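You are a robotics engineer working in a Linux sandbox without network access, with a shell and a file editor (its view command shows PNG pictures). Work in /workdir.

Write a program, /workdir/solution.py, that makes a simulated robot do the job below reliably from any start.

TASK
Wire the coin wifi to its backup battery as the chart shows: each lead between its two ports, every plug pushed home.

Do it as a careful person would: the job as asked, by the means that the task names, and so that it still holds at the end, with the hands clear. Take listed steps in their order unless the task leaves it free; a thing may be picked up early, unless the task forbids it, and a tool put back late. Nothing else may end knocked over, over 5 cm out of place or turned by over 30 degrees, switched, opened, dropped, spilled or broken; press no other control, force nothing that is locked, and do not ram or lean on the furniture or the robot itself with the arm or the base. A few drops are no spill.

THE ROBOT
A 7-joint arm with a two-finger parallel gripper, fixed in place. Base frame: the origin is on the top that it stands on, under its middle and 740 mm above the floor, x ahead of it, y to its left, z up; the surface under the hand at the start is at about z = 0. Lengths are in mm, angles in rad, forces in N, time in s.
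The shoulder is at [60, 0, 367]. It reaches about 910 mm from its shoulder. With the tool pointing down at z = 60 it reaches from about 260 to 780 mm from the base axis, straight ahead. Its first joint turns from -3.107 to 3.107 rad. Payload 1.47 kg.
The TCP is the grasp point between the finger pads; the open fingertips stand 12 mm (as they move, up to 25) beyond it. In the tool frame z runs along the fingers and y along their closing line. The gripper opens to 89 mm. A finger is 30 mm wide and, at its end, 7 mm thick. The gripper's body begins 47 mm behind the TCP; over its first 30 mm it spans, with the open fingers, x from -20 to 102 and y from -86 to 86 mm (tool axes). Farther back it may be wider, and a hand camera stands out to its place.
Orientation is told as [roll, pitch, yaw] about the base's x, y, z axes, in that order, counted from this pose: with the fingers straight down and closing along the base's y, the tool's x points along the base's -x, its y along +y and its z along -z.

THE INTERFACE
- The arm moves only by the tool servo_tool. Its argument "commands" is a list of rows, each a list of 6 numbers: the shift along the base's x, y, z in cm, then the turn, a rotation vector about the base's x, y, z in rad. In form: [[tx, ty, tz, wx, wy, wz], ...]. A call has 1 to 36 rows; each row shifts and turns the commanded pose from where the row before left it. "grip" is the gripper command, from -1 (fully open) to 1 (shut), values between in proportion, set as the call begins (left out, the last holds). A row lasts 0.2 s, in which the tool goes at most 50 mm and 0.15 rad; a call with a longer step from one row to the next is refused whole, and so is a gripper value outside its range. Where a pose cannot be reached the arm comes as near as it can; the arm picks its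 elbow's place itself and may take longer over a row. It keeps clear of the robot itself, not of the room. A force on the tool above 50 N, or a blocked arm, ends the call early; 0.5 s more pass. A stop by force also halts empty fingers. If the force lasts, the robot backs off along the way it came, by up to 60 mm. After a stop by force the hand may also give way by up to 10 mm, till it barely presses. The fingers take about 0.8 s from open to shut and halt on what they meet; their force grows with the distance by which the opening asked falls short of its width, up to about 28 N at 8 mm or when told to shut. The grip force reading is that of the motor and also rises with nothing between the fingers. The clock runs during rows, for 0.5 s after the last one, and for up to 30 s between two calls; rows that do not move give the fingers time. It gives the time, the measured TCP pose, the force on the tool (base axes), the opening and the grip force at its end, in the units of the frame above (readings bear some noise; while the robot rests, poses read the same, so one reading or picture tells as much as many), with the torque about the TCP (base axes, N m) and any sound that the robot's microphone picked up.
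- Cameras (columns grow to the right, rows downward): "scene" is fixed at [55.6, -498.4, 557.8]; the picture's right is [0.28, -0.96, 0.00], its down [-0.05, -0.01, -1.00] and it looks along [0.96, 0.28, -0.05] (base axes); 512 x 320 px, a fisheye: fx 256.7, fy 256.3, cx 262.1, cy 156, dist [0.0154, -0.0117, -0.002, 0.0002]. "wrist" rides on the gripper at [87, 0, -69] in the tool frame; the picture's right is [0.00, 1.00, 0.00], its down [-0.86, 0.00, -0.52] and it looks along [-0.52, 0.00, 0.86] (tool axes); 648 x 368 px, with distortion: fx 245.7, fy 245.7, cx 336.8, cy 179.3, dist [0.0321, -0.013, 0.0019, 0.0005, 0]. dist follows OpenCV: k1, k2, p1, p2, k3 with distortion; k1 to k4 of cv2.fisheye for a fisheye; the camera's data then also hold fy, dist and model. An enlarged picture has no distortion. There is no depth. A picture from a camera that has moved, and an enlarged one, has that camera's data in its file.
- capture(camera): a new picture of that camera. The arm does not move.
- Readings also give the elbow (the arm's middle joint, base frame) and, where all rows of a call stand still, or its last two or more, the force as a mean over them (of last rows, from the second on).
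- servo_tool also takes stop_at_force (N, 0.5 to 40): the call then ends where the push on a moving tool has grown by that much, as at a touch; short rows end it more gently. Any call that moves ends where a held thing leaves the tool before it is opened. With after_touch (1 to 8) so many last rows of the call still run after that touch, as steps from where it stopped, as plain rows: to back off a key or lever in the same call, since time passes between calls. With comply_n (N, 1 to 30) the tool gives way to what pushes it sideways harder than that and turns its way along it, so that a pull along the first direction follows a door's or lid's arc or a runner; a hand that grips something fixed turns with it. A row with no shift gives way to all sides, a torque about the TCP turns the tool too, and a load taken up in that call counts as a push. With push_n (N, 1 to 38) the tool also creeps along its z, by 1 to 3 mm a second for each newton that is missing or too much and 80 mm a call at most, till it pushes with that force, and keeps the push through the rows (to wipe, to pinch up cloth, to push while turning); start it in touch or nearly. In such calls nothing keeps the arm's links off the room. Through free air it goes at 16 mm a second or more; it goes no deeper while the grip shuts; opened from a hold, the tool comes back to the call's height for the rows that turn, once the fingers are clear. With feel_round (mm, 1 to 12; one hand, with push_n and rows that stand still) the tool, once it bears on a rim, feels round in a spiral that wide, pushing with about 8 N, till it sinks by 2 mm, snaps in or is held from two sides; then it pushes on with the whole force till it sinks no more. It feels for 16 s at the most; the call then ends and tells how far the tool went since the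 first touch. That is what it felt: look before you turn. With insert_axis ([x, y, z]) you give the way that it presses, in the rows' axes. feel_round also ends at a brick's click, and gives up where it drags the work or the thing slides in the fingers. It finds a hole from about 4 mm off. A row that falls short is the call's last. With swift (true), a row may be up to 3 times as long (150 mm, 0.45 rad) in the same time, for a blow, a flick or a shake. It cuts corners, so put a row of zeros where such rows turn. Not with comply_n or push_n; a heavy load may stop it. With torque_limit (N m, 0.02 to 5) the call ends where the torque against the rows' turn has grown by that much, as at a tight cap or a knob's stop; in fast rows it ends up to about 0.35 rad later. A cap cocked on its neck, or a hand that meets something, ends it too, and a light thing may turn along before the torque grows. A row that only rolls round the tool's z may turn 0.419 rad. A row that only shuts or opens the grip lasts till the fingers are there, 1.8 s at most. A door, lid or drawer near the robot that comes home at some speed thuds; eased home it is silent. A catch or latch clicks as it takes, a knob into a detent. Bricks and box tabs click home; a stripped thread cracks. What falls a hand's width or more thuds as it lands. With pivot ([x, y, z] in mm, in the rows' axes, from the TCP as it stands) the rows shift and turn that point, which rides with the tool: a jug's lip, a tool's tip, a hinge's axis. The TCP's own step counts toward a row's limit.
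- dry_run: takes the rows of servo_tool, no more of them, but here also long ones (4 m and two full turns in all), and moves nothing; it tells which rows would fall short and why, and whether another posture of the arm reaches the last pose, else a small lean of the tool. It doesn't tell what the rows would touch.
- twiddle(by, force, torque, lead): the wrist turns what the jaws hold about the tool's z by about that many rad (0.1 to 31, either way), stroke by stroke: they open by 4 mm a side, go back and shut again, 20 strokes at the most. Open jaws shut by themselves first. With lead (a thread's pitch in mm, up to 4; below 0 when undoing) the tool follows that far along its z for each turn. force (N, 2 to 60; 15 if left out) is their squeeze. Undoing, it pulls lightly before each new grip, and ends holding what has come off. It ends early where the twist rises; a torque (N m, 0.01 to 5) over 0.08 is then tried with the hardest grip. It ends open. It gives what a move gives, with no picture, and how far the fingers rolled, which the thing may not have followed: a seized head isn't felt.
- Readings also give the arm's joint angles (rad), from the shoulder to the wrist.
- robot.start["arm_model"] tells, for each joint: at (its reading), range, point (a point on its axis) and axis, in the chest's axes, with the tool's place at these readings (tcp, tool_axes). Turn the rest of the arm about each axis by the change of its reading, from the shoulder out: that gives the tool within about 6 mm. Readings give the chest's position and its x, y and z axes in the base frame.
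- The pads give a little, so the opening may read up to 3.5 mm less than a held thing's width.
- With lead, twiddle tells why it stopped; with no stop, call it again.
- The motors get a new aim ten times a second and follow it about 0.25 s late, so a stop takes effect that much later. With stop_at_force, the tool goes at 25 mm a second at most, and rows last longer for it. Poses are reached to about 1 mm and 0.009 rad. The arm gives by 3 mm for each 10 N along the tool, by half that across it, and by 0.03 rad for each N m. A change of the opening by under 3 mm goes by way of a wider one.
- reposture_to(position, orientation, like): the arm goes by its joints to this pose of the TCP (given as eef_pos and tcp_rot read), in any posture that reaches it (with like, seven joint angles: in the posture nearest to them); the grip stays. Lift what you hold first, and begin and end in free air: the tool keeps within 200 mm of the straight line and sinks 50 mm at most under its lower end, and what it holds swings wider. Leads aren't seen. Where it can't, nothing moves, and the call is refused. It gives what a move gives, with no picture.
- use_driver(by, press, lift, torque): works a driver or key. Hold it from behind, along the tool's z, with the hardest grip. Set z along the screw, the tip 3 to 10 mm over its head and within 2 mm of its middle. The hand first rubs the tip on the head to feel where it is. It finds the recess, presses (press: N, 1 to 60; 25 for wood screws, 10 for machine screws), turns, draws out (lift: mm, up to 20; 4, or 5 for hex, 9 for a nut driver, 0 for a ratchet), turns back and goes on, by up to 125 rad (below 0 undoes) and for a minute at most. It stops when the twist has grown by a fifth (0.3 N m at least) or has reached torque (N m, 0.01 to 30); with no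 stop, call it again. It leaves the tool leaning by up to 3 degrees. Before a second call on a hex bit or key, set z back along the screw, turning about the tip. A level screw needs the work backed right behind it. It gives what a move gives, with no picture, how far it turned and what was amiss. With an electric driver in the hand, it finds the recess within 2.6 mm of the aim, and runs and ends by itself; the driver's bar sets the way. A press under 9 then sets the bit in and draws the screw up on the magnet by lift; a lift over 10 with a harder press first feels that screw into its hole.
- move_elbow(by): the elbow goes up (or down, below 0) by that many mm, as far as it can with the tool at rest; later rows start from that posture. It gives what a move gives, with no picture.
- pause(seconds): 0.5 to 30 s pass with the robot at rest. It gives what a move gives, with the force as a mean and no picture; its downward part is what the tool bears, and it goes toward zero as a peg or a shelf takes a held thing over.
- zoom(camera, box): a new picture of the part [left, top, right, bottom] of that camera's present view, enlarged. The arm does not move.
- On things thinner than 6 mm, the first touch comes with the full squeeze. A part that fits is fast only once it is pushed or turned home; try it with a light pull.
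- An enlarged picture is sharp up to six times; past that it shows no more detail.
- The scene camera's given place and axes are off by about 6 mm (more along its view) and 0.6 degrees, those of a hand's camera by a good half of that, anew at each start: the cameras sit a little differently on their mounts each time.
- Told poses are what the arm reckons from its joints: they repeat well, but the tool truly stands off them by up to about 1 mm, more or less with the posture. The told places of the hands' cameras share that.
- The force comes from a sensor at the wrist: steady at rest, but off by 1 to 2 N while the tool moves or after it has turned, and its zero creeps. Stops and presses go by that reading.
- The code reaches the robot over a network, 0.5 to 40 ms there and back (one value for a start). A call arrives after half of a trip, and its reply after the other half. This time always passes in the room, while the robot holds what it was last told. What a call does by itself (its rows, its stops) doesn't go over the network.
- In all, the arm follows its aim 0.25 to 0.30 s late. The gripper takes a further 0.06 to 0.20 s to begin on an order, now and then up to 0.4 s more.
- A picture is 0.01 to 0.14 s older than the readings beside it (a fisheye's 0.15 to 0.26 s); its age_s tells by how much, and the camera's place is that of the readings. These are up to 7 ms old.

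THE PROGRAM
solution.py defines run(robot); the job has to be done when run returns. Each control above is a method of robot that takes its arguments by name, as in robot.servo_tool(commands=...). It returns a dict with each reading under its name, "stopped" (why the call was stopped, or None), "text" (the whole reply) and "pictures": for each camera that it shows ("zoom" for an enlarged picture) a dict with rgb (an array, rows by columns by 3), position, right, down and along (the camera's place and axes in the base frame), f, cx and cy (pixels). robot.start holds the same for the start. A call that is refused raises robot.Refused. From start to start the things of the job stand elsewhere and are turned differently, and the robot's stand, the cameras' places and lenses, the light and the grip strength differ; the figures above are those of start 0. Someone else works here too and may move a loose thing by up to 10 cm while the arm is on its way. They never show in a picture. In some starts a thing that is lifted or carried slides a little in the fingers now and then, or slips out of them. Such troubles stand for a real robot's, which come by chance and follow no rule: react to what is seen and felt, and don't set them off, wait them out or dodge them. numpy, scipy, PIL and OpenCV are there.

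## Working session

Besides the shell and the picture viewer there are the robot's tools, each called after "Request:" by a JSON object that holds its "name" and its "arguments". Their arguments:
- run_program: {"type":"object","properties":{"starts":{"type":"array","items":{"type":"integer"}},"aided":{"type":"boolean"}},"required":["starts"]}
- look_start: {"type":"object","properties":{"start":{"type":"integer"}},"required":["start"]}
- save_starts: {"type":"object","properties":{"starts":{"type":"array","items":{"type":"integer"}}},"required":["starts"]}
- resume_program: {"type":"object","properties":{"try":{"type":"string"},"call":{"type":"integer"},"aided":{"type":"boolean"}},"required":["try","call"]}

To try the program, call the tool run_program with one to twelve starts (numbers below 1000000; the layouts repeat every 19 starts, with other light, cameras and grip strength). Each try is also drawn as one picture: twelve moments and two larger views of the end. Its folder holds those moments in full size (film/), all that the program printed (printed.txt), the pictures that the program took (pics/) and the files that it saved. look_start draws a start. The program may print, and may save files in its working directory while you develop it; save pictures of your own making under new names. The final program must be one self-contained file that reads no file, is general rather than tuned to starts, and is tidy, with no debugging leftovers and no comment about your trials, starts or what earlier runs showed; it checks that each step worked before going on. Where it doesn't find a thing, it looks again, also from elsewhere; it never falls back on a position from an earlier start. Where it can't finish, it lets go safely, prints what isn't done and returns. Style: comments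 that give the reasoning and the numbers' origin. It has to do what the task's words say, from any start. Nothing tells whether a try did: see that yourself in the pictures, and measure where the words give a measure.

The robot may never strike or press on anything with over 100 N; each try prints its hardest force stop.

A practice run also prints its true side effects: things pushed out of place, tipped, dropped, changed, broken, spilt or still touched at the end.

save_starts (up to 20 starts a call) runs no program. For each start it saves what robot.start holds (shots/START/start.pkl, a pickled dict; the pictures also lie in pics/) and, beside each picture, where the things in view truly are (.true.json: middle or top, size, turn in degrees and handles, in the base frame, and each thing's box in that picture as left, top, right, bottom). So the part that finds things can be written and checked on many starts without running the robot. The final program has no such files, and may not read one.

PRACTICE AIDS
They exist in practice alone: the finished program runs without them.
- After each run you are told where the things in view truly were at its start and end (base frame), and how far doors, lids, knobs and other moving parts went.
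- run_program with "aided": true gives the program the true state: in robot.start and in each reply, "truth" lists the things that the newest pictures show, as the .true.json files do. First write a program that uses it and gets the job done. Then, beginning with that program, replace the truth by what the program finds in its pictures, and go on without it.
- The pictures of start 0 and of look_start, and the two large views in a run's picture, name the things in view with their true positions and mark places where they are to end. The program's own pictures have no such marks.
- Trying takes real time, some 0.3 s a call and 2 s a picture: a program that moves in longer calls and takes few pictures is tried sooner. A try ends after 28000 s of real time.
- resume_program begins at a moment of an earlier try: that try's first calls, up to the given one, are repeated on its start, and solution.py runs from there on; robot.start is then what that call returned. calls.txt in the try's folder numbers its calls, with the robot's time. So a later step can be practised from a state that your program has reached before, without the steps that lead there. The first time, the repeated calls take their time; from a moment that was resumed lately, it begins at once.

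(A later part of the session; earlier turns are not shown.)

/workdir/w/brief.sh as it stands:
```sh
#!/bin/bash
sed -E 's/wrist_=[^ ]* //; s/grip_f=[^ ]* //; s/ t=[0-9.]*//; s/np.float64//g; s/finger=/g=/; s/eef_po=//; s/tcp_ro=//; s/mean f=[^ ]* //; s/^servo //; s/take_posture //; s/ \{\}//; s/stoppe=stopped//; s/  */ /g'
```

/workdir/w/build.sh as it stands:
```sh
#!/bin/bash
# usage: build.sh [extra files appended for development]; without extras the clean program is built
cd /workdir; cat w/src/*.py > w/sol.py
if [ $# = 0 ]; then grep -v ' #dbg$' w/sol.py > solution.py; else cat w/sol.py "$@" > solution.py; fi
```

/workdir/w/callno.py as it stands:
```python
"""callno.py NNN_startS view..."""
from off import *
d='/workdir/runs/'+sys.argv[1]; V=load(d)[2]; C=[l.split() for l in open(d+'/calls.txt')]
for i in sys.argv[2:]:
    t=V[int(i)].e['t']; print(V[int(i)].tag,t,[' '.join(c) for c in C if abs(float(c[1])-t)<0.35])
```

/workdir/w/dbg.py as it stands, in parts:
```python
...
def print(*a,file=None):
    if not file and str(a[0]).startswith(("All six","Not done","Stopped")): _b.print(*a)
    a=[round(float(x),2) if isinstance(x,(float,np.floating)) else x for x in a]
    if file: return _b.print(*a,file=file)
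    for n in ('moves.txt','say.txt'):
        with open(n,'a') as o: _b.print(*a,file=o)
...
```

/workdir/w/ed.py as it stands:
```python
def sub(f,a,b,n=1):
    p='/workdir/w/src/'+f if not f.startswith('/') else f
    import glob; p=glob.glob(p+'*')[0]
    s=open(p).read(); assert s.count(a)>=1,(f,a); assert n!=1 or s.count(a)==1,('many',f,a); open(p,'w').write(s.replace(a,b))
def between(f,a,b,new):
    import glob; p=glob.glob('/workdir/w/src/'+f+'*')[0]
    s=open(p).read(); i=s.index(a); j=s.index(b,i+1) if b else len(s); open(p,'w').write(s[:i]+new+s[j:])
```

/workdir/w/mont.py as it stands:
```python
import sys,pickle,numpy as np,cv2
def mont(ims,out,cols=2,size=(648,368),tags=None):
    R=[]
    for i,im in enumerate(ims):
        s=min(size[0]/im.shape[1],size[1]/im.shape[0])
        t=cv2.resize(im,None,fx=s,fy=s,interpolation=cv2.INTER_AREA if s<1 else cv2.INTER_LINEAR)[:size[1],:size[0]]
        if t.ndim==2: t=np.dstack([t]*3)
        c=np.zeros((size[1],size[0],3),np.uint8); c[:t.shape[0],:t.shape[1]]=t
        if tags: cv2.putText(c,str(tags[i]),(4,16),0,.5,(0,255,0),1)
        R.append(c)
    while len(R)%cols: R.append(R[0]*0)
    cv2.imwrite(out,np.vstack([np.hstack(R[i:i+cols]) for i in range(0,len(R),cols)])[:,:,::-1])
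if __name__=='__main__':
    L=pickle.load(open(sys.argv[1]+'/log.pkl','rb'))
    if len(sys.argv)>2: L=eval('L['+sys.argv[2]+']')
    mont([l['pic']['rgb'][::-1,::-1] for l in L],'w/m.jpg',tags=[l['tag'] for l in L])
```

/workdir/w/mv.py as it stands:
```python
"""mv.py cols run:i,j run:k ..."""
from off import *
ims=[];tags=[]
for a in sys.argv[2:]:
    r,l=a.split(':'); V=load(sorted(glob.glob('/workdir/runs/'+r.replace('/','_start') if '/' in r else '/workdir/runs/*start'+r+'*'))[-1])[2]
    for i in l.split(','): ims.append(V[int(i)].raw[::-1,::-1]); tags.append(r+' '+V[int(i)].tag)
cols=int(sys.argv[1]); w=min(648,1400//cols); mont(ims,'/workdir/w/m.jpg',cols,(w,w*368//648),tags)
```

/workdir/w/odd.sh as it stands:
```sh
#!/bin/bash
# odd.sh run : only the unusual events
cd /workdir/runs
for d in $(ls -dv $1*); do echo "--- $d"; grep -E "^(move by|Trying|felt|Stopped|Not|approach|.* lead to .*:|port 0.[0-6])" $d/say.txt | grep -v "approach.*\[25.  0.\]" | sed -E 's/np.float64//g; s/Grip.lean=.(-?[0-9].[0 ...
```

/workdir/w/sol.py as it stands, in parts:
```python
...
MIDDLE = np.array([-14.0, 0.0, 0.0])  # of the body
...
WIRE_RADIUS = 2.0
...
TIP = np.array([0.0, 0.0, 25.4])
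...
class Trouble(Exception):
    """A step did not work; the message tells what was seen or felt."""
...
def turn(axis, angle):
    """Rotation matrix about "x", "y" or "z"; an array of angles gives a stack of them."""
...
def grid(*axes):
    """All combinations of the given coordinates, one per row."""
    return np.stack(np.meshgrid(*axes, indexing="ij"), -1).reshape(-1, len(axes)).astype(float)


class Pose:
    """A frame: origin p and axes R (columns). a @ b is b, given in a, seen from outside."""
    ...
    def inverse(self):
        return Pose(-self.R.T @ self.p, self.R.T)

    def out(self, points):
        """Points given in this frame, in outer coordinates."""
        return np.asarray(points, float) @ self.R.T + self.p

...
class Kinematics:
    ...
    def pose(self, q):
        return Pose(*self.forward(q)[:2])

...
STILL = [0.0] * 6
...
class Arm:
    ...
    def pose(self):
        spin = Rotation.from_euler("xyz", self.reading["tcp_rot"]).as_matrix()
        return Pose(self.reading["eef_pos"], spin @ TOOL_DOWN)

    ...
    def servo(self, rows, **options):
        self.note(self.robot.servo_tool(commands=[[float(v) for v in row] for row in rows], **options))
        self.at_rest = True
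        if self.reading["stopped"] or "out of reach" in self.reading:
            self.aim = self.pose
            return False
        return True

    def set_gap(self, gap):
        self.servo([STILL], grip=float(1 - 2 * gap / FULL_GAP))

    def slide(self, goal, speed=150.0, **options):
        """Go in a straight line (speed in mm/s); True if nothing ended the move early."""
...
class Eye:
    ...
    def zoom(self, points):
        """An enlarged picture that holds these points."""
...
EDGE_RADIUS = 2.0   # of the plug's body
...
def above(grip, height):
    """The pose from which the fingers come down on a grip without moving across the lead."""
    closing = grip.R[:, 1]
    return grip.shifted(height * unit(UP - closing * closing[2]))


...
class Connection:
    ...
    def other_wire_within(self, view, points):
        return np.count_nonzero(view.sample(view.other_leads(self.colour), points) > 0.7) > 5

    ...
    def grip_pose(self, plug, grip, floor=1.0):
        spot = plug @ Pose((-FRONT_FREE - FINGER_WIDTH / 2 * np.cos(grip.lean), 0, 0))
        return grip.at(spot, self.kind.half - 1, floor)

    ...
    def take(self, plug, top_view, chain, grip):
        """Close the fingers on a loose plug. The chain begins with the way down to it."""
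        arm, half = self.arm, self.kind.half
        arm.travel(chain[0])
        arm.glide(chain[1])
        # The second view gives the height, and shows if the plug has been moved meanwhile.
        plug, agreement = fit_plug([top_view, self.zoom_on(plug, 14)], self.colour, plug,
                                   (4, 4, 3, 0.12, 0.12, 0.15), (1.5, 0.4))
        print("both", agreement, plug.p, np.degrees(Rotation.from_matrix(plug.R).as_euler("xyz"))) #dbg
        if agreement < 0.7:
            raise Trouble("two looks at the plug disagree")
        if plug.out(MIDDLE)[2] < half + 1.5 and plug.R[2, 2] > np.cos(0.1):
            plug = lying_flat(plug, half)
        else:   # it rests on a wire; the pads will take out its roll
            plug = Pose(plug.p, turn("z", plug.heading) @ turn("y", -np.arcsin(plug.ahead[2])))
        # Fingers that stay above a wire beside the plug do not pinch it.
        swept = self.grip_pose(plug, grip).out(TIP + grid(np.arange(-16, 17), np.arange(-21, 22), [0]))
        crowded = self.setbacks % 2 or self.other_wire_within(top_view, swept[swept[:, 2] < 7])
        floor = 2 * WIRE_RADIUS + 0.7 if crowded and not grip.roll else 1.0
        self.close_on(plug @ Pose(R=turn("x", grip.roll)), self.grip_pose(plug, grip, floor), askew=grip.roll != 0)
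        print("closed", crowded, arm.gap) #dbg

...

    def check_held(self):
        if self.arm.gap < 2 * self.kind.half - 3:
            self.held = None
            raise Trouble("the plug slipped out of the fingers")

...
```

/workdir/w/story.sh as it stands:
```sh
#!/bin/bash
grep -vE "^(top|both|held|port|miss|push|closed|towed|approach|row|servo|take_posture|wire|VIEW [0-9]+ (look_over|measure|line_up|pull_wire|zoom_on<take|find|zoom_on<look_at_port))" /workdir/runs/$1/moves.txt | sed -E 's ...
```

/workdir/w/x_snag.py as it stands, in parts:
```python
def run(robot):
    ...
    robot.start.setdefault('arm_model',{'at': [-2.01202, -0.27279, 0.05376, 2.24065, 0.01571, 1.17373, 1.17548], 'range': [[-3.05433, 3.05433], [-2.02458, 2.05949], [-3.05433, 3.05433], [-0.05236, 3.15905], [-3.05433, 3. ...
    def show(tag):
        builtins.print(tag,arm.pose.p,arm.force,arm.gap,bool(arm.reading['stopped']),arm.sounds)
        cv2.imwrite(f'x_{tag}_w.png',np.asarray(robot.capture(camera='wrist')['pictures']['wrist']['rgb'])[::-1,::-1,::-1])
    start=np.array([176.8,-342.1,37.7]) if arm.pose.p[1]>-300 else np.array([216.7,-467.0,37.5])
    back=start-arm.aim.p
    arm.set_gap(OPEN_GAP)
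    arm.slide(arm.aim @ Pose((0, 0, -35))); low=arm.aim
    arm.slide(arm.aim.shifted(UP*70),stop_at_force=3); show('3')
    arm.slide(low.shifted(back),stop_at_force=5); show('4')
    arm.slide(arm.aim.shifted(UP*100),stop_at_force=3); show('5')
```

Request:
{"name": "run_program", "arguments": {"starts": [9515,9546,9539,9500,9503,9504,9505,9512,9532,9533,9544,9534], "aided": true}}

```text
start 9515: the program ran to its end; ended at 563 s after 371 calls; force stops 0; side effects: none; picture: runs/046_start9515/film.png
truly, at the start (base frame, mm): red lead middle [394.0, 27.0, 3.0]; red plug middle [271.0, 187.0, 7.0], turned 37.0 degrees; red plug middle [522.0, -129.0, 7.0], turned 48.0 degrees; yellow lead middle [568.0, -205.0, 3.0]; yellow plug middle [451.0, -51.0, 12.0], turned 44.0 degrees; yellow plug middle [680.0, -363.0, 8.0], turned 35.0 degrees; blue lead middle [526.0, -189.0, 3.0]; blue plug middle [390.0, 110.0, 7.0], turned 34.0 degrees; blue plug middle [749.0, -424.0, 7.0], turned 34.0 degrees; wiring chart middle [788.0, 126.0, 175.0], turned -52.0 degrees
truly, at the end (base frame, mm): red lead middle [385.0, 3.0, 25.0]; red plug middle [421.0, 110.0, 50.0], turned -45.0 degrees; red plug middle [510.0, 22.0, 50.0], turned 135.0 degrees; yellow lead middle [560.0, -165.0, 24.0]; yellow plug middle [589.0, -55.0, 50.0], turned -45.0 degrees; yellow plug middle [682.0, -149.0, 49.0], turned 135.0 degrees; blue lead middle [459.0, -87.0, 22.0]; blue plug middle [351.0, 181.0, 50.0], turned -45.0 degrees
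All six plugs are home.

start 9546: the program ran to its end; ended at 691 s after 441 calls; force stops 0; side effects: none; picture: runs/046_start9546/film.png
truly, at the start (base frame, mm): red lead middle [344.0, 276.0, 3.0]; red plug middle [156.0, 348.0, 7.0], turned 71.0 degrees; red plug middle [536.0, 213.0, 7.0], turned 72.0 degrees; yellow lead middle [524.0, 328.0, 3.0]; yellow plug middle [335.0, 292.0, 8.0], turned 100.0 degrees; yellow plug middle [713.0, 365.0, 8.0], turned 101.0 degrees; blue lead middle [278.0, 215.0, 2.0]; blue plug middle [597.0, 175.0, 7.0], turned 83.0 degrees
truly, at the end (base frame, mm): red lead middle [272.0, 273.0, 26.0]; red plug middle [220.0, 376.0, 50.0], turned 0.0 degrees; red plug middle [345.0, 376.0, 50.0], turned -180.0 degrees; yellow lead middle [513.0, 279.0, 25.0]; yellow plug middle [455.0, 378.0, 50.0], turned 0.0 degrees; yellow plug middle [587.0, 378.0, 50.0], turned -180.0 degrees; blue lead middle [383.0, 269.0, 21.0]; blue plug middle [120.0, 376.0, 50.0], turned 0.0 degrees; blue plug middle [653.0, 376.0, 50.0], turned -180.0 degrees; wiring chart middle [399.0, 584.0, 175.0], turned 3.0 degrees
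All six plugs are home.

start 9539: the program ran to its end; ended at 525 s after 337 calls; force stops 0; side effects: none; picture: runs/046_start9539/film.png
truly, at the start (base frame, mm): red lead middle [626.0, 308.0, 4.0]; red plug middle [825.0, 277.0, 7.0], turned -95.0 degrees; red plug middle [436.0, 369.0, 11.0], turned -115.0 degrees; yellow lead middle [392.0, 285.0, 3.0]; yellow plug middle [575.0, 349.0, 8.0], turned -68.0 degrees; yellow plug middle [205.0, 234.0, 8.0], turned -76.0 degrees; blue lead middle [417.0, 356.0, 2.0]; blue plug middle [736.0, 392.0, 7.0], turned -84.0 degrees; blue plug middle [97.0, 321.0, 7.0], turned -84.0 degrees
truly, at the end (base frame, mm): red lead middle [692.0, 264.0, 25.0]; red plug middle [730.0, 174.0, 50.0], turned 180.0 degrees; red plug middle [605.0, 175.0, 51.0], turned 0.0 degrees; yellow lead middle [432.0, 271.0, 27.0]; yellow plug middle [495.0, 172.0, 50.0], turned 180.0 degrees; yellow plug middle [363.0, 173.0, 50.0], turned 0.0 degrees; blue lead middle [565.0, 282.0, 20.0]; blue plug middle [830.0, 174.0, 50.0], turned -179.0 degrees; blue plug middle [297.0, 174.0, 50.0], turned 0.0 degrees; wiring chart middle [562.0, -78.0, 175.0], turned -180.0 degrees
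All six plugs are home.

start 9500: the program ran to its end; ended at 477 s after 316 calls; force stops 0; side effects: none; picture: runs/046_start9500/film.png
truly, at the start (base frame, mm): red lead middle [374.0, 11.0, 5.0]; red plug middle [228.0, 143.0, 7.0], turned 40.0 degrees; red plug middle [498.0, -135.0, 7.0], turned 25.0 degrees; yellow lead middle [547.0, -99.0, 3.0]; yellow plug middle [396.0, 23.0, 8.0], turned 51.0 degrees; yellow plug middle [697.0, -221.0, 8.0], turned 51.0 degrees; blue lead middle [477.0, -118.0, 2.0]; blue plug middle [229.0, 85.0, 7.0], turned 49.0 degrees; blue plug middle [726.0, -323.0, 7.0], turned 51.0 degrees
truly, at the end (base frame, mm): red lead middle [315.0, 71.0, 24.0]; red plug middle [350.0, 181.0, 49.0], turned -45.0 degrees; red plug middle [439.0, 92.0, 50.0], turned 135.0 degrees; yellow lead middle [490.0, -96.0, 24.0]; yellow plug middle [518.0, 16.0, 50.0], turned -45.0 degrees; yellow plug middle [611.0, -78.0, 50.0], turned 135.0 degrees; blue lead middle [390.0, -10.0, 25.0]; blue plug middle [280.0, 251.0, 50.0], turned -45.0 degrees; blue plug middle [657.0, -125.0, 50.0], turned 135.0 degrees; wiring chart middle [556.0, 294.0, 175.0], turned -45.0 degrees
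All six plugs are home.

start 9503: the program ran to its end; ended at 476 s after 311 calls; force stops 0; side effects: none; picture: runs/046_start9503/film.png
truly, at the start (base frame, mm): red lead middle [467.0, -43.0, 3.0]; red plug middle [316.0, 90.0, 7.0], turned 49.0 degrees; red plug middle [619.0, -176.0, 7.0], turned 49.0 degrees; yellow lead middle [518.0, -138.0, 3.0]; yellow plug middle [382.0, 0.0, 8.0], turned 45.0 degrees; yellow plug middle [654.0, -275.0, 8.0], turned 45.0 degrees; blue lead middle [446.0, -165.0, 2.0]; blue plug middle [193.0, 33.0, 7.0], turned 52.0 degrees; blue plug middle [700.0, -363.0, 7.0], turned 52.0 degrees; wiring chart middle [613.0, 255.0, 175.0], turned -37.0 degrees
truly, at the end (base frame, mm): red lead middle [350.0, 37.0, 24.0]; red plug middle [386.0, 145.0, 50.0], turned -45.0 degrees; red plug middle [474.0, 57.0, 50.0], turned 135.0 degrees; yellow lead middle [529.0, -134.0, 24.0]; yellow plug middle [553.0, -20.0, 50.0], turned -45.0 degrees; yellow plug middle [647.0, -113.0, 50.0], turned 135.0 degrees; blue lead middle [424.0, -49.0, 21.0]; blue plug middle [315.0, 216.0, 50.0], turned -45.0 degrees; blue plug middle [692.0, -161.0, 49.0], turned 135.0 degrees; wiring chart middle [613.0, 255.0, 175.0], turned -37.0 degrees
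All six plugs are home.

start 9504: the program ran to its end; ended at 454 s after 316 calls; force stops 0; side effects: none; picture: runs/046_start9504/film.png
truly, at the start (base frame, mm): red lead middle [499.0, -46.0, 4.0]; red plug middle [387.0, 122.0, 7.0], turned 36.0 degrees; red plug middle [588.0, -226.0, 7.0], turned 20.0 degrees; yellow lead middle [553.0, -153.0, 3.0]; yellow plug middle [406.0, -27.0, 8.0], turned 49.0 degrees; yellow plug middle [699.0, -278.0, 8.0], turned 44.0 degrees; blue lead middle [433.0, -145.0, 2.0]; blue plug middle [260.0, 124.0, 7.0], turned 35.0 degrees; blue plug middle [629.0, -403.0, 7.0], turned 35.0 degrees
truly, at the end (base frame, mm): red lead middle [387.0, -2.0, 27.0]; red plug middle [421.0, 110.0, 50.0], turned -45.0 degrees; red plug middle [510.0, 22.0, 50.0], turned 135.0 degrees; yellow lead middle [561.0, -167.0, 25.0]; yellow plug middle [589.0, -55.0, 50.0], turned -45.0 degrees; yellow plug middle [682.0, -149.0, 50.0], turned 135.0 degrees; blue lead middle [459.0, -80.0, 21.0]; blue plug middle [351.0, 180.0, 50.0], turned -44.0 degrees; blue plug middle [727.0, -196.0, 50.0], turned 135.0 degrees
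All six plugs are home.

start 9505: the program ran to its end; ended at 533 s after 364 calls; force stops 0; side effects: none; picture: runs/046_start9505/film.png
truly, at the start (base frame, mm): red lead middle [390.0, 64.0, 3.0]; red plug middle [513.0, -96.0, 7.0], turned 36.0 degrees; yellow lead middle [490.0, -49.0, 3.0]; yellow plug middle [329.0, 59.0, 8.0], turned 56.0 degrees; yellow plug middle [651.0, -156.0, 8.0], turned 56.0 degrees; blue lead middle [485.0, -177.0, 2.0]; blue plug middle [250.0, 42.0, 7.0], turned 47.0 degrees; blue plug middle [721.0, -396.0, 7.0], turned 47.0 degrees; wiring chart middle [731.0, 187.0, 175.0], turned -54.0 degrees
truly, at the end (base frame, mm): red lead middle [385.0, 3.0, 24.0]; red plug middle [421.0, 110.0, 50.0], turned -45.0 degrees; red plug middle [510.0, 22.0, 50.0], turned 135.0 degrees; yellow lead middle [561.0, -166.0, 24.0]; yellow plug middle [589.0, -55.0, 50.0], turned -45.0 degrees; yellow plug middle [682.0, -149.0, 50.0], turned 135.0 degrees; blue lead middle [459.0, -80.0, 24.0]; blue plug middle [351.0, 181.0, 50.0], turned -45.0 degrees; blue plug middle [727.0, -196.0, 50.0], turned 135.0 degrees; wiring chart middle [731.0, 187.0, 175.0], turned -54.0 degrees
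All six plugs are home.

start 9512: the program ran to its end; ended at 401 s after 294 calls; force stops 0; side effects: none; picture: runs/046_start9512/film.png
truly, at the start (base frame, mm): red lead middle [481.0, -139.0, 3.0]; red plug middle [318.0, -19.0, 7.0], turned 55.0 degrees; red plug middle [643.0, -261.0, 7.0], turned 53.0 degrees; yellow lead middle [572.0, -266.0, 3.0]; yellow plug middle [420.0, -146.0, 8.0], turned 54.0 degrees; yellow plug middle [711.0, -399.0, 8.0], turned 45.0 degrees; blue lead middle [441.0, -238.0, 2.0]; blue plug middle [266.0, 32.0, 7.0], turned 33.0 degrees; blue plug middle [615.0, -508.0, 7.0], turned 33.0 degrees
truly, at the end (base frame, mm): red lead middle [386.0, -70.0, 26.0]; red plug middle [421.0, 39.0, 50.0], turned -45.0 degrees; red plug middle [510.0, -49.0, 50.0], turned 135.0 degrees; yellow lead middle [560.0, -237.0, 24.0]; yellow plug middle [589.0, -126.0, 50.0], turned -45.0 degrees; yellow plug middle [682.0, -220.0, 50.0], turned 135.0 degrees; blue lead middle [462.0, -153.0, 20.0]; blue plug middle [351.0, 110.0, 50.0], turned -44.0 degrees; blue plug middle [727.0, -267.0, 50.0], turned 136.0 degrees; wiring chart middle [769.0, 77.0, 175.0], turned -46.0 degrees
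All six plugs are home.

start 9532: the program ran to its end; ended at 803 s after 550 calls; force stops 1, the hardest at 171 N; side effects: none; picture: runs/046_start9532/film.png
truly, at the start (base frame, mm): red lead middle [388.0, -76.0, 3.0]; red plug middle [261.0, 81.0, 7.0], turned 39.0 degrees; red plug middle [516.0, -232.0, 7.0], turned 39.0 degrees; yellow lead middle [485.0, -262.0, 3.0]; yellow plug middle [336.0, -138.0, 8.0], turned 50.0 degrees; yellow plug middle [634.0, -386.0, 8.0], turned 50.0 degrees; blue lead middle [440.0, -255.0, 4.0]; blue plug middle [719.0, -393.0, 7.0], turned 54.0 degrees
truly, at the end (base frame, mm): red lead middle [353.0, -110.0, 26.0]; red plug middle [386.0, 4.0, 50.0], turned -45.0 degrees; red plug middle [474.0, -84.0, 50.0], turned 135.0 degrees; yellow lead middle [522.0, -268.0, 25.0]; yellow plug middle [553.0, -161.0, 50.0], turned -46.0 degrees; yellow plug middle [647.0, -254.0, 50.0], turned 135.0 degrees; blue lead middle [440.0, -195.0, 19.0]; blue plug middle [315.0, 75.0, 50.0], turned -45.0 degrees; blue plug middle [692.0, -302.0, 50.0], turned 136.0 degrees; wiring chart middle [661.0, 97.0, 175.0], turned -50.0 degrees
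All six plugs are home.

start 9533: the program ran to its end; ended at 614 s after 388 calls; force stops 0; side effects: none; picture: runs/046_start9533/film.png
truly, at the start (base frame, mm): red lead middle [430.0, -50.0, 3.0]; red plug middle [320.0, 120.0, 7.0], turned 35.0 degrees; red plug middle [541.0, -219.0, 8.0], turned 37.0 degrees; yellow lead middle [563.0, -211.0, 3.0]; yellow plug middle [405.0, -100.0, 8.0], turned 55.0 degrees; yellow plug middle [722.0, -322.0, 8.0], turned 55.0 degrees; blue lead middle [463.0, -239.0, 2.0]; blue plug middle [297.0, 37.0, 7.0], turned 33.0 degrees; blue plug middle [648.0, -502.0, 7.0], turned 33.0 degrees
truly, at the end (base frame, mm): red lead middle [421.0, -104.0, 26.0]; red plug middle [457.0, 4.0, 50.0], turned -45.0 degrees; red plug middle [545.0, -84.0, 50.0], turned 135.0 degrees; yellow lead middle [599.0, -274.0, 27.0]; yellow plug middle [624.0, -161.0, 50.0], turned -45.0 degrees; yellow plug middle [717.0, -254.0, 50.0], turned 135.0 degrees; blue lead middle [496.0, -188.0, 17.0]; blue plug middle [386.0, 75.0, 50.0], turned -45.0 degrees; blue plug middle [763.0, -302.0, 50.0], turned 135.0 degrees
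All six plugs are home.

start 9544: the program ran to its end; ended at 499 s after 349 calls; force stops 0; side effects: none; picture: runs/046_start9544/film.png
truly, at the start (base frame, mm): red lead middle [210.0, -387.0, 3.0]; red plug middle [173.0, -189.0, 7.0], turned 11.0 degrees; red plug middle [247.0, -585.0, 7.0], turned 10.0 degrees; yellow lead middle [199.0, -567.0, 4.0]; yellow plug middle [258.0, -383.0, 8.0], turned -19.0 degrees; yellow plug middle [143.0, -752.0, 8.0], turned -17.0 degrees; blue lead middle [98.0, -360.0, 2.0]; blue plug middle [155.0, -44.0, 7.0], turned -10.0 degrees; blue plug middle [41.0, -677.0, 7.0], turned -10.0 degrees
truly, at the end (base frame, mm): red lead middle [173.0, -275.0, 24.0]; red plug middle [276.0, -220.0, 50.0], turned -90.0 degrees; red plug middle [276.0, -345.0, 50.0], turned 90.0 degrees; yellow lead middle [179.0, -513.0, 24.0]; yellow plug middle [277.0, -455.0, 50.0], turned -90.0 degrees; yellow plug middle [278.0, -587.0, 50.0], turned 90.0 degrees; blue lead middle [167.0, -382.0, 24.0]; blue plug middle [276.0, -120.0, 50.0], turned -90.0 degrees; wiring chart middle [531.0, -404.0, 175.0], turned -94.0 degrees
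All six plugs are home.

start 9534: the program ran to its end; ended at 599 s after 378 calls; force stops 0; side effects: none; picture: runs/046_start9534/film.png
truly, at the start (base frame, mm): red lead middle [394.0, 27.0, 3.0]; red plug middle [271.0, 187.0, 7.0], turned 37.0 degrees; red plug middle [522.0, -129.0, 7.0], turned 48.0 degrees; yellow lead middle [568.0, -205.0, 3.0]; yellow plug middle [451.0, -51.0, 12.0], turned 44.0 degrees; yellow plug middle [680.0, -362.0, 8.0], turned 35.0 degrees; blue lead middle [526.0, -189.0, 3.0]; blue plug middle [390.0, 110.0, 7.0], turned 34.0 degrees; blue plug middle [749.0, -424.0, 7.0], turned 34.0 degrees
truly, at the end (base frame, mm): red lead middle [385.0, 2.0, 25.0]; red plug middle [421.0, 110.0, 50.0], turned -45.0 degrees; red plug middle [510.0, 22.0, 50.0], turned 135.0 degrees; yellow lead middle [560.0, -165.0, 24.0]; yellow plug middle [589.0, -55.0, 50.0], turned -45.0 degrees; yellow plug middle [682.0, -149.0, 49.0], turned 135.0 degrees; blue lead middle [459.0, -87.0, 22.0]; blue plug middle [351.0, 181.0, 50.0], turned -45.0 degrees; blue plug middle [727.0, -196.0, 50.0], turned 135.0 degrees
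All six plugs are home.
```

```bash
cd /workdir/w; ./odd.sh 046 | grep -v "^approach" | cut -c1-200; grep -c "heard=pop" ../runs/046*/moves.txt | grep -v ":0"
```

```text
--- 046_start9500
move by wire 156 0.0,0.0,F [-168 212 6.5] [-212 48 6.5 ] 
--- 046_start9503
move by wire 86 0.0,0.0,F [-118 92 8.5] [-140 9.9 7.5 ] 
--- 046_start9504
move by wire 101 0.69,0.0,F [-26 227 6.7] [-108 205 6.5 ] 
--- 046_start9505
move by clearing yellow coin box DATA [-38 -182 7.5 ]
move by wire 59 0.0,0.0,F [-38 -182 7.5 ] [-120 -204 7.5 ] 
move by wire 56 0.34,0.0,T [-44 383 6.1] [-126 361 6.5 ] 
move by wire 178 0.0,0.0,F [-120 203 8.4 ] [-240 82 7.5 ] 
--- 046_start9512
--- 046_start9515
move by clearing blue battery 5 V [-33 215 6.5 ]
move by wire 86 0.0,0.0,F [-33 215 6.5 ] [-153 95 6.5 ] 
move by wire 59 0.0,0.0,F [-144 100 6.7] [-157 51 6.5 ] 
move by wire 58 0.0,0.0,F [-183 -329 6.5 ] [-196 -281 6.5 ] 
--- 046_start9532
move by wire 162 0.0,0.0,F [-46 337 6.8 ] [-90 172 6.5 ] 
move by wire 89 0.0,0.0,F [-149 127 7.7] [-231 105 7.5 ] 
yellow coin box DATA: the fingers closed to 0.0 mm, which is not the plug's width
move by wire 256 0.0,0.0,F [-125 -303 7.7] [-245 -183 7.5 ] 
4 yellow coin box DATA: the plug is not on the table, and its wire is out of reach
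move by wire 256 0.0,0.0,F [-125 -303 7.7] [-245 -183 7.5 ] 
move by wire 55 0.0,0.0,F [-92 -336 7.1] [-212 -216 6.5 ] 
blue coin box POWER: the fingers missed the wire
move by wire 56 0.0,0.0,F [-110 -340 7.5 ] [-195 -255 7.5 ] 
--- 046_start9533
move by clearing yellow coin box DATA [-55 -250 7.5 ]
move by wire 74 0.0,0.0,F [-55 -250 7.5 ] [-140 -165 7.5 ] 
move by wire 173 0.0,0.0,F [-26 372 6.1] [-70 208 6.5 ] 
move by wire 160 0.0,0.0,F [-128 239 8.7] [-248 119 7.5 ] 
move by wire 59 0.0,0.0,F [-129 109 6. ] [-107 27 7.5 ] 
--- 046_start9534
move by clearing blue battery 5 V [-34 217 6.5 ]
move by wire 87 0.0,0.0,F [-34 217 6.5 ] [-154 96 6.5] 
move by wire 58 0.0,0.0,F [-155 106 6.7] [-133 24 6.5 ] 
felt [-4.9 0.3 0.6] 
move by wire 83 0.0,0.0,F [-180 -332 6.4] [-159 -250 6.5 ] 
--- 046_start9539
move by wire 173 0.0,0.0,F [-114 290 6.5 ] [-114 120 6.5 ] 
move by wire 167 0.0,0.0,F [-232 200 6.7 ] [-232 30 6.5 ] 
--- 046_start9544
move by clearing yellow router LAN [-27 27 7.5 ]
move by wire 148 0.0,0.0,F [-27 27 7.5 ] [-131 -31 7.5 ] 
2 Trying another way: a move was refused: it found no way there; nothing moved
move by wire 322 0.0,0.0,F [-126 409 6. ] [-126 239 6.5 ] 
--- 046_start9546
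move by clearing yellow coin box DATA [-23 -326 7.5 ]
move by wire 178 0.34,0.0,F [-23 -326 7.5 ] [-127 -266 7.5 ] 
move by wire 58 0.34,0.0,F [-37 256 6.5] [-87 256 6.5 ] 
move by wire 116 0.0,0.0,F [-83 127 9.0] [-143 23 7.5 ] 
move by wire 237 0.34,0.0,F [-130 493 6. ] [-86 469 6.5 ] 
move by wire 189 -0.34,0.0,T [-137 465 6. ] [-94 440 6.5 ] 
move by wire 60 0.34,0.0,F [-123 438 6. ] [-98 394 6.5 ] 
```

```bash
cd /workdir/w && f=../runs/046_start9532/moves.txt; grep -n -m1 -B12 -A6 "stops =" $f | ./brief.sh | cut -c1-260; ./story.sh 046_start9532 220 | sed -n '6,16p'
```

```text
263-servo settle<zoom [636.3,-392.5,123.7] [0.0,0.159,0.663] force=[0.2,0.2,0.0] g=26.0 joint =[-0.487,1.161,-0.147,0.822,-0.014,1.218,1.934]
264-VIEW 45 zoom_on<look_at_plug
265-top 1.0 [ 0.1 -1.76 0.78]
266-hemmed False covered False chain True [-111.56 -279.21 8.28] -49.37
267-cover False False False
268-swing<travel [-0.61 0.8 -0.02 1.64 0.53 0.4 2.13] [614.5,-388.0,112.8] [-0.021,-0.394,-0.066] force=[0.4,0.2,0.0] g=26.0 joint =[-0.599,0.799,-0.035,1.634,0.55,0.41,2.121]
269-glide<take [-0.62 0.92 -0. 1.59 0.59 0.33 2.06] [614.8,-388.4,60.3] [-0.023,-0.396,-0.064] force=[0.3,0.2,0.1] g=26.0 joint =[-0.604,0.922,-0.017,1.585,0.62,0.34,2.044]
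270-servo settle<zoom [614.8,-388.2,60.4] [-0.023,-0.396,-0.064] force=[0.1,0.1,-0.1] g=26.0 joint =[-0.602,0.92,-0.017,1.585,0.62,0.34,2.044]
271-VIEW 46 zoom_on<take
272-both 0.98 [ 641.17 -391.34 8.11] [-0. 0.13 -5.28]
273-servo slide<close_on [613.0,-389.1,52.1] [0.0,-0.44,-0.091] force=[0.4,0.6,0.1] g=26.0 joint =[-0.665,0.935,0.054,1.597,0.67,0.293,1.977]
274-servo slide<close_on {'stop_at_force': 6} [613.5,-389.3,34.3] [0.0,-0.438,-0.091] force=[0.0,-0.2,0.0] g=26.0 joint =[-0.672,0.983,0.068,1.569,0.679,0.272,1.96]
275:servo set_gap<close_on {'grip': 1.0} in row 1: the force on the tool passed its limit at 171 N (the readings are [608.7,-384.8,28.3] [0.016,-0.417,-0.09] force=[0.1,-0.3,2.3] g=0.0 joint =[-0.663,0.984,0.054,1.573,0.67,0.295,1.97] stops =1,the hardest at 1
276-yellow lead to coin box DATA: the fingers closed to 0.0 mm, which is not the plug's width
277-servo set_gap<release {'grip': 0.4157303370786517} [608.8,-384.0,29.1] [0.016,-0.419,-0.089] force=[0.9,1.0,2.8] g=26.0 joint =[-0.665,0.983,0.056,1.574,0.672,0.293,1.969] stops =1,the hardest at 171 N
278-servo slide<release [593.4,-383.7,59.3] [0.014,-0.417,-0.091] force=[0.0,0.1,-0.4] g=26.0 joint =[-0.674,0.874,0.047,1.674,0.681,0.311,1.957] stops =1,the hardest at 171 N
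279-servo slide<rise [593.7,-383.5,111.2] [0.016,-0.415,-0.091] force=[0.0,-0.2,-0.1] g=26.0 joint =[-0.634,0.752,-0.012,1.717,0.653,0.393,2.014] stops =1,the hardest at 171 N
280-swing<travel [-0.02 -0.59 -0.11 2.61 -0.14 1.18 2.3 ] [339.4,-56.3,309.0] [-0.002,0.089,0.784] force=[0.5,-0.1,0.0] g=26.0 joint =[-0.059,-0.595,-0.075,2.616,-0.122,1.175,2.286] stops =1,the hardest at 171 N
281-servo settle<look [339.7,-56.5,309.1] [0.0,0.089,0.784] force=[0.4,-0.2,0.2] g=26.0 joint =[-0.061,-0.592,-0.075,2.615,-0.12,1.175,2.286] stops =1,the hardest at 171 N
== yellow router LAN 2 | VIEW 38  | hemmed T covered F chain T [-214 104 8.98] 79 | cover F F F | VIEW 39 would_hook<advance | hook 0 5 F | 
== yellow coin box DATA 1 | VIEW 45  | hemmed F covered F chain T [-111 -279 8.28] -49 | cover F F F | yellow coin box DATA: the fingers closed to 0.0 mm, which is not the plug's width | 
== yellow coin box DATA 1 | VIEW 49  | hemmed F covered T chain T [-125 -303 7.72] -54 | cover T T F | move by wire 256 (0.0), (0.0), F) [-125 -303 7.72] [-245 -183 7.5 ]  | 
== yellow coin box DATA 0 | in port yellow coin box DATA 0.0 [29 -0. 0.01] 0.95 | yellow coin box DATA: the plug is not on the table, and its wire is out of reach | 
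== yellow coin box DATA 0 | in port yellow coin box DATA 0.0 [29 -0. 0.01] 0.95 | yellow coin box DATA: the plug is not on the table, and its wire is out of reach | 
== yellow coin box DATA 0 | in port yellow coin box DATA 0.0 [29 0.02 0.01] 0.96 | yellow coin box DATA: the plug is not on the table, and its wire is out of reach | 
== yellow coin box DATA 0 | in port yellow coin box DATA 0.0 [29 -0. 0.01] 0.96 | yellow coin box DATA: the plug is not on the table, and its wire is out of reach | 
== yellow coin box DATA 1 | VIEW 77  | hemmed F covered T chain T [-125 -303 7.72] -52 | cover T F F | move by wire 256 (0.0), (0.0), F) [-125 -303 7.72] [-245 -183 7.5 ]  | 
== yellow coin box DATA 1 | VIEW 81  | hemmed F covered T chain T [-126 -304 8.09] -61 | cover T F F | 
== blue battery 5 V 2 | VIEW 85  | hemmed F covered F chain T [-159 292 7.29] 99 | cover F F F | 
== blue coin box POWER 1 | VIEW 91  | hemmed F covered F chain F [ -92 -336 7.19] -106 | cover F F F | move by wire 55 (0.0), (0.0), F) [ -92 -336 7.19] [-212 -216 6.5 ]  | blue coin box POWER: the fingers missed the wir
```

```bash
cd /workdir/w && python3 mv.py 3 046/9532:44,45,46,49,52,77; python3 callno.py 046_start9532 46; grep -h "set_gap<close_on" ../runs/03[4-8]*/moves.txt ../runs/04[56]*/moves.txt | sed -E 's/.* force=\[([^]]*)\].*finger=([0-9.]*).*/\1,\2/' | python3 -c "
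import sys,numpy as np
A=np.array([l.strip().split(',') for l in sys.stdin],float); n=np.linalg.norm(A[:,:3],axis=1); print(len(A)); print(A[np.argsort(-n)[:12]])"
```

```text
46 zoom_on<take 307.8 ['206 307.8 s servo_tool', '207 307.8 s zoom']
480
[[-0.2 -2.2 10.3  3.5]
 [-0.7 -1.2  7.7 15.6]
 [ 0.6 -0.5  3.3 13.3]
 [ 1.5  0.8  2.8 13.2]
 [ 1.   0.9  2.8 15.2]
 [ 0.8  0.3  2.8 15.6]
 [-0.6 -0.9  2.7 15.1]
 [ 1.7 -0.5  2.1 13.2]
 [-0.4 -1.1  2.4 14.8]
 [-0.3  0.4  2.5 13.5]
 [-0.1  0.7  2.4 14.8]
 [-0.3 -0.5  2.4 14. ]]
```

View /workdir/w/m.jpg

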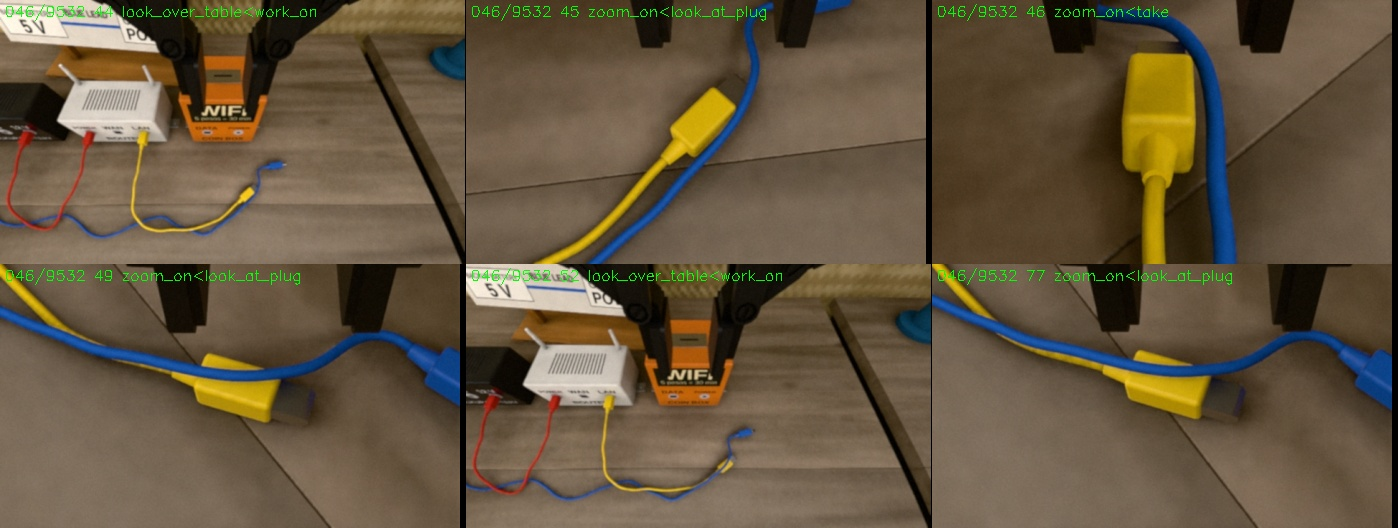

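```bash
cd /workdir/w && python3 - <<'E'
t=open('x_snag.py').read()
t=t[:t.index("    def show")]+'''    def show(tag):
        builtins.print(tag,arm.pose.p,arm.force,arm.gap,arm.reading['grip_force'],arm.reading['stopped'])
        cv2.imwrite(f'x_{tag}_w.png',np.asarray(robot.zoom(camera='wrist',box=[230,130,446,253])['pictures']['zoom']['rgb'])[::-1,::-1,::-1])
    show('0')
    arm.set_gap(16.5); show('1')
    arm.servo([STILL]*3); show('2')
    arm.set_gap(26); show('3')
    arm.set_gap(15); show('4')
    arm.set_gap(0); show('5')
'''
open('x_pinch.py','w').write(t)
E
./build.sh w/x_pinch.py
```

```text
(no output)
```

Request:
{"name": "resume_program", "arguments": {"try": "046_start9532", "call": 209, "aided": true}}

```text
start 9532: the program ran to its end; ended at 318 s after 11 calls; force stops 0; side effects: net yellow lead b is still touched; net blue lead is still touched; picture: runs/047_start9532/film.png
truly, at the start (base frame, mm): red lead middle [388.0, -76.0, 3.0]; red plug middle [261.0, 81.0, 7.0], turned 39.0 degrees; red plug middle [516.0, -232.0, 7.0], turned 39.0 degrees; yellow lead middle [485.0, -262.0, 3.0]; yellow plug middle [336.0, -138.0, 8.0], turned 50.0 degrees; yellow plug middle [634.0, -386.0, 8.0], turned 50.0 degrees; blue lead middle [440.0, -255.0, 4.0]; blue plug middle [719.0, -393.0, 7.0], turned 54.0 degrees
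truly, at the end (base frame, mm): red lead middle [353.0, -109.0, 26.0]; yellow lead middle [511.0, -303.0, 17.0]; yellow plug middle [636.0, -390.0, 11.0], turned 100.0 degrees; blue lead middle [441.0, -254.0, 6.0]; blue plug middle [721.0, -394.0, 7.0], turned 50.0 degrees
0 [ 613.4 -389.4   34. ] [ 0.  -0.2  0. ] 26.0 0.1 None
1 [ 613.4 -389.3   33.8] [ 0.12 -0.1  -0.01] 17.7 3.0 None
2 [ 613.5 -389.4   33.9] [ 0.13 -0.15 -0.14] 17.7 3.5 None
3 [ 613.4 -389.4   33.9] [ 0.09 -0.15  0.01] 25.6 0.0 None
4 [ 613.2 -388.1   33.9] [ 0.06 -0.18 -0.08] 17.3 4.0 None
5 [ 614.9 -391.8   42.1] [-1.25 -0.12  5.94] 3.6 22.8 None
```

```bash
cd /workdir/w && cat > xv.py <<'E'
from off import *
ims=[];tags=[]
for r in sys.argv[1:]:
    for f in sorted(glob.glob(f'/workdir/runs/{r}_*/x_*_w.png')):
        ims.append(cv2.imread(f)[...,::-1]); tags.append(r+' '+f.split('x_')[-1][:-6])
mont(ims,'/workdir/w/m.jpg',3,(400,227),tags)
E
python3 xv.py 047
```

```text
(no output)
```

View /workdir/w/m.jpg

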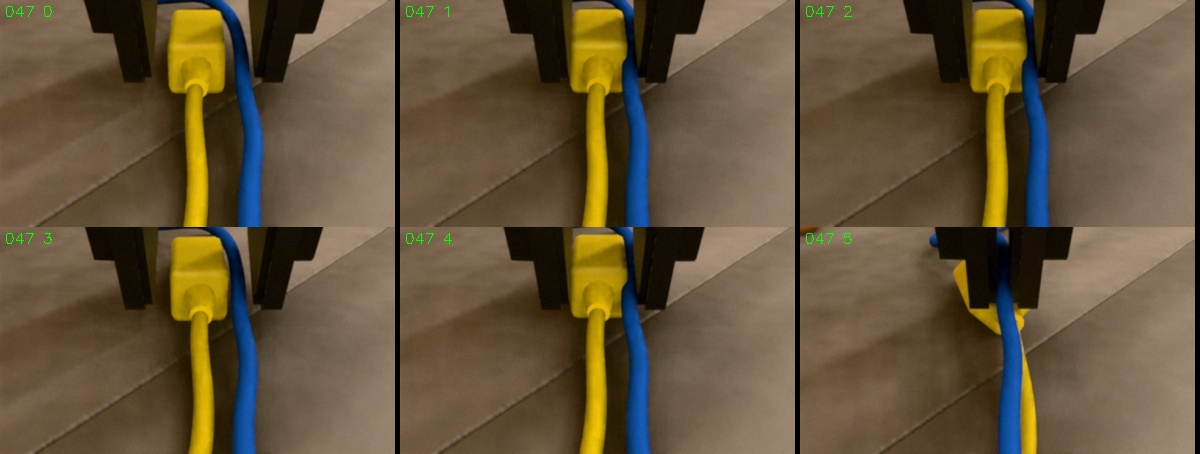

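```bash
cd /workdir/w && python3 - <<'E'
t=open('x_pinch.py').read()
t=t[:t.index("    show('0')")]+'''    pose=arm.aim
    arm.slide(above(pose,18)); arm.set_gap(17.5); show('0')
    arm.slide(pose, speed=25, stop_at_force=6); show('1')
    arm.set_gap(14); show('2')
    arm.set_gap(0); show('3')
    arm.slide(above(pose,20),speed=60); show('4')
    arm.slide(above(pose,70),stop_at_force=5); show('5')
'''
open('x_pinch.py','w').write(t)
E
./build.sh w/x_pinch.py
```

```text
(no output)
```

Request:
{"name": "resume_program", "arguments": {"try": "046_start9532", "call": 209, "aided": true}}

```text
start 9532: the program ran to its end; ended at 321 s after 13 calls; force stops 0; side effects: net yellow lead b is still touched; picture: runs/048_start9532/film.png
truly, at the start (base frame, mm): red lead middle [388.0, -76.0, 3.0]; red plug middle [261.0, 81.0, 7.0], turned 39.0 degrees; red plug middle [516.0, -232.0, 7.0], turned 39.0 degrees; yellow lead middle [485.0, -262.0, 3.0]; yellow plug middle [336.0, -138.0, 8.0], turned 50.0 degrees; yellow plug middle [634.0, -386.0, 8.0], turned 50.0 degrees; blue lead middle [440.0, -255.0, 4.0]; blue plug middle [719.0, -393.0, 7.0], turned 54.0 degrees
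truly, at the end (base frame, mm): red lead middle [353.0, -109.0, 26.0]; yellow lead middle [508.0, -299.0, 41.0]; yellow plug middle [554.0, -161.0, 50.0], turned -45.0 degrees; yellow plug middle [630.0, -390.0, 77.0], turned 85.0 degrees; blue lead middle [440.0, -256.0, 3.0]; blue plug middle [719.0, -394.0, 7.0], turned 56.0 degrees
0 [ 613.3 -388.2   51.9] [ 0.06 -0.14 -0.11] 16.7 0.1 None
1 [ 613.2 -389.    34.4] [-0.1 -0.1  0. ] 16.7 0.1 None
2 [ 613.2 -389.    34.6] [-0.04  0.    0.23] 15.2 2.1 None
3 [ 613.2 -389.    34.6] [ 0.   -0.03  0.23] 14.8 24.9 None
4 [ 612.8 -389.1   54.4] [ 0.1 -0.2 -0.2] 14.8 25.0 None
5 [ 613.4 -388.3  104.2] [ 0.   0.  -0.4] 14.8 25.2 None
```

```bash
cd /workdir/w && python3 xv.py 048
```

```text
(no output)
```

View /workdir/w/m.jpg

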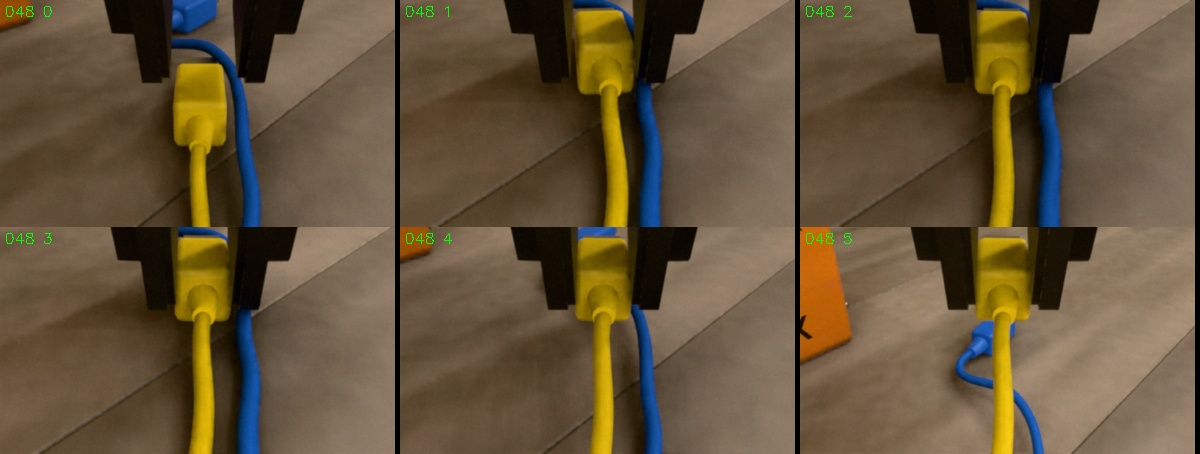

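```bash
cd /workdir/w && python3 - <<'E'
from ed import *
between('i_job','        # Fingers that stay above a wire beside','    def check_held','''        # Fingers that stay above a wire beside the plug do not pinch it. In case it is raised, they
        # pass close to the plug and so push it down. After a setback the other opening is tried.
        swept = self.grip_pose(plug, grip).out(TIP + grid(np.arange(-16, 17), np.arange(-21, 22), [0]))
        crowded, retry = self.other_wire_within(top_view, swept[swept[:, 2] < 7]), self.setbacks % 2 == 1
        floor = 2 * WIRE_RADIUS + 0.7 if (crowded or retry) and not grip.roll else 1.0
        if crowded != retry and not grip.roll:
            arm.set_gap(breadth + 3)
        print("closing", crowded, retry, breadth, arm.gap) #dbg
        self.close_on(plug @ Pose(R=turn("x", grip.roll)), self.grip_pose(plug, grip, floor), askew=grip.roll != 0)

    def close_on(self, plug, pose, askew):
        """Come down to the pose and shut the fingers; if askew, they may hold the plug by its edges."""
        arm, width = self.arm, 2 * self.kind.half
        arm.slide(above(pose, 18))
        arm.slide(pose, speed=25, stop_at_force=6)
        if np.linalg.norm(arm.pose.p - pose.p) > 4.5:
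            raise Trouble("the fingers met something on their way down")
        # A plug that is squeezed hard together with a wire shoots out. So a light touch comes
        # first, in which a wire adds 2 mm to the width.
        for gap in (width - 1, 0):
            arm.set_gap(gap)
            print("closed", gap, arm.gap - width) #dbg
            if not -1.0 < arm.gap - width < (width / 2 if askew else 1.3):
                raise Trouble(f"the fingers closed to {arm.gap} mm, which is not the plug's width")
        self.held = arm.pose.inverse() @ plug
        self.held.p[1] = 0   # the pads centre it

''')
sub('i_job','''        if plug.out(MIDDLE)[2] < half + 1.5 and''','''        breadth = 2 * half + 2 * (half - EDGE_RADIUS) * abs(plug.R[2, 1])   # from above, with its roll
        if plug.out(MIDDLE)[2] < half + 1.5 and''')
E
f=../runs/046_start9532/moves.txt; grep -A14 -m1 "move by wire 256" $f | ./brief.sh | sed -E 's/joint =.*//' | cut -c1-200 | tail -7; grep -B7 -A1 "missed the wire" $f | ./brief.sh | sed -E 's/joint =.*//' | cut -c1-200; grep -h "^both" ../runs/03[4-8]*/say.txt ../runs/04[56]*/say.txt | sed -E 's/.*\] \[(.*)\]/\1/' | awk '{r=$1<0?-$1:$1; print int(r/3)*3}' | sort -n | uniq -c | tr '\n' ';'
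```

```text
set_gap<pull_wire {'grip': 1.0} [481.9,-240.8,25.0] [-0.003,-0.002,-2.278] force=[-0.3,0.2,-0.1] g=2.5 
wire 13.78 -0.2 2.5
slide<pull_wire [481.4,-241.3,33.3] [-0.003,-0.002,-2.278] force=[-1.1,-0.9,-0.3] g=2.5 
slide<tow {'stop_at_force': 5.0} in row 1: the force on the tool changed by as much as was asked; the comman [475.5,-238.6,34.0] [-0.002,0.0,-2.271] force=[2.1,2.1,0.3] g=2.5 
towed 2.5
set_gap<release {'grip': 0.4157303370786517} [474.7,-240.9,33.8] [-0.002,0.0,-2.279] force=[0.0,0.2,0.1] g=25.6 
slide<release [474.5,-240.7,68.7] [-0.002,0.0,-2.279] force=[-0.1,0.2,0.0] g=25.6 
settle<zoom [662.1,-374.7,112.1] [-0.002,-0.002,-0.044] force=[0.0,0.0,0.0] g=26.0 
VIEW 92 pull_wire<move_by_wire
slide<touch_down [661.4,-374.6,39.1] [0.0,0.0,0.036] force=[0.1,0.0,-0.1] g=26.0 
slide<touch_down {'stop_at_force': 3} in row 5: the force on the tool changed by as much as was asked; the comman [662.2,-375.0,33.7] [-0.002,0.0,0.036] force=[-0.1,0.0,0.2] g=26.0 
slide<touch_down [662.2,-375.0,33.8] [-0.002,0.0,0.036] force=[0.1,0.0,0.3] g=26.0 
set_gap<pull_wire {'grip': 1.0} [662.2,-374.9,34.7] [-0.002,0.0,0.036] force=[0.1,0.2,0.2] g=0.0 
wire -0.29 0.08 0.0
blue lead to coin box POWER: the fingers missed the wire
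set_gap<release {'grip': 0.4157303370786517} [662.2,-374.9,34.8] [-0.002,0.0,0.036] force=[0.1,0.0,0.3] g=26.0 
    460 0;     13 3;      4 6;      3 9;      1 12;      1 33;
```

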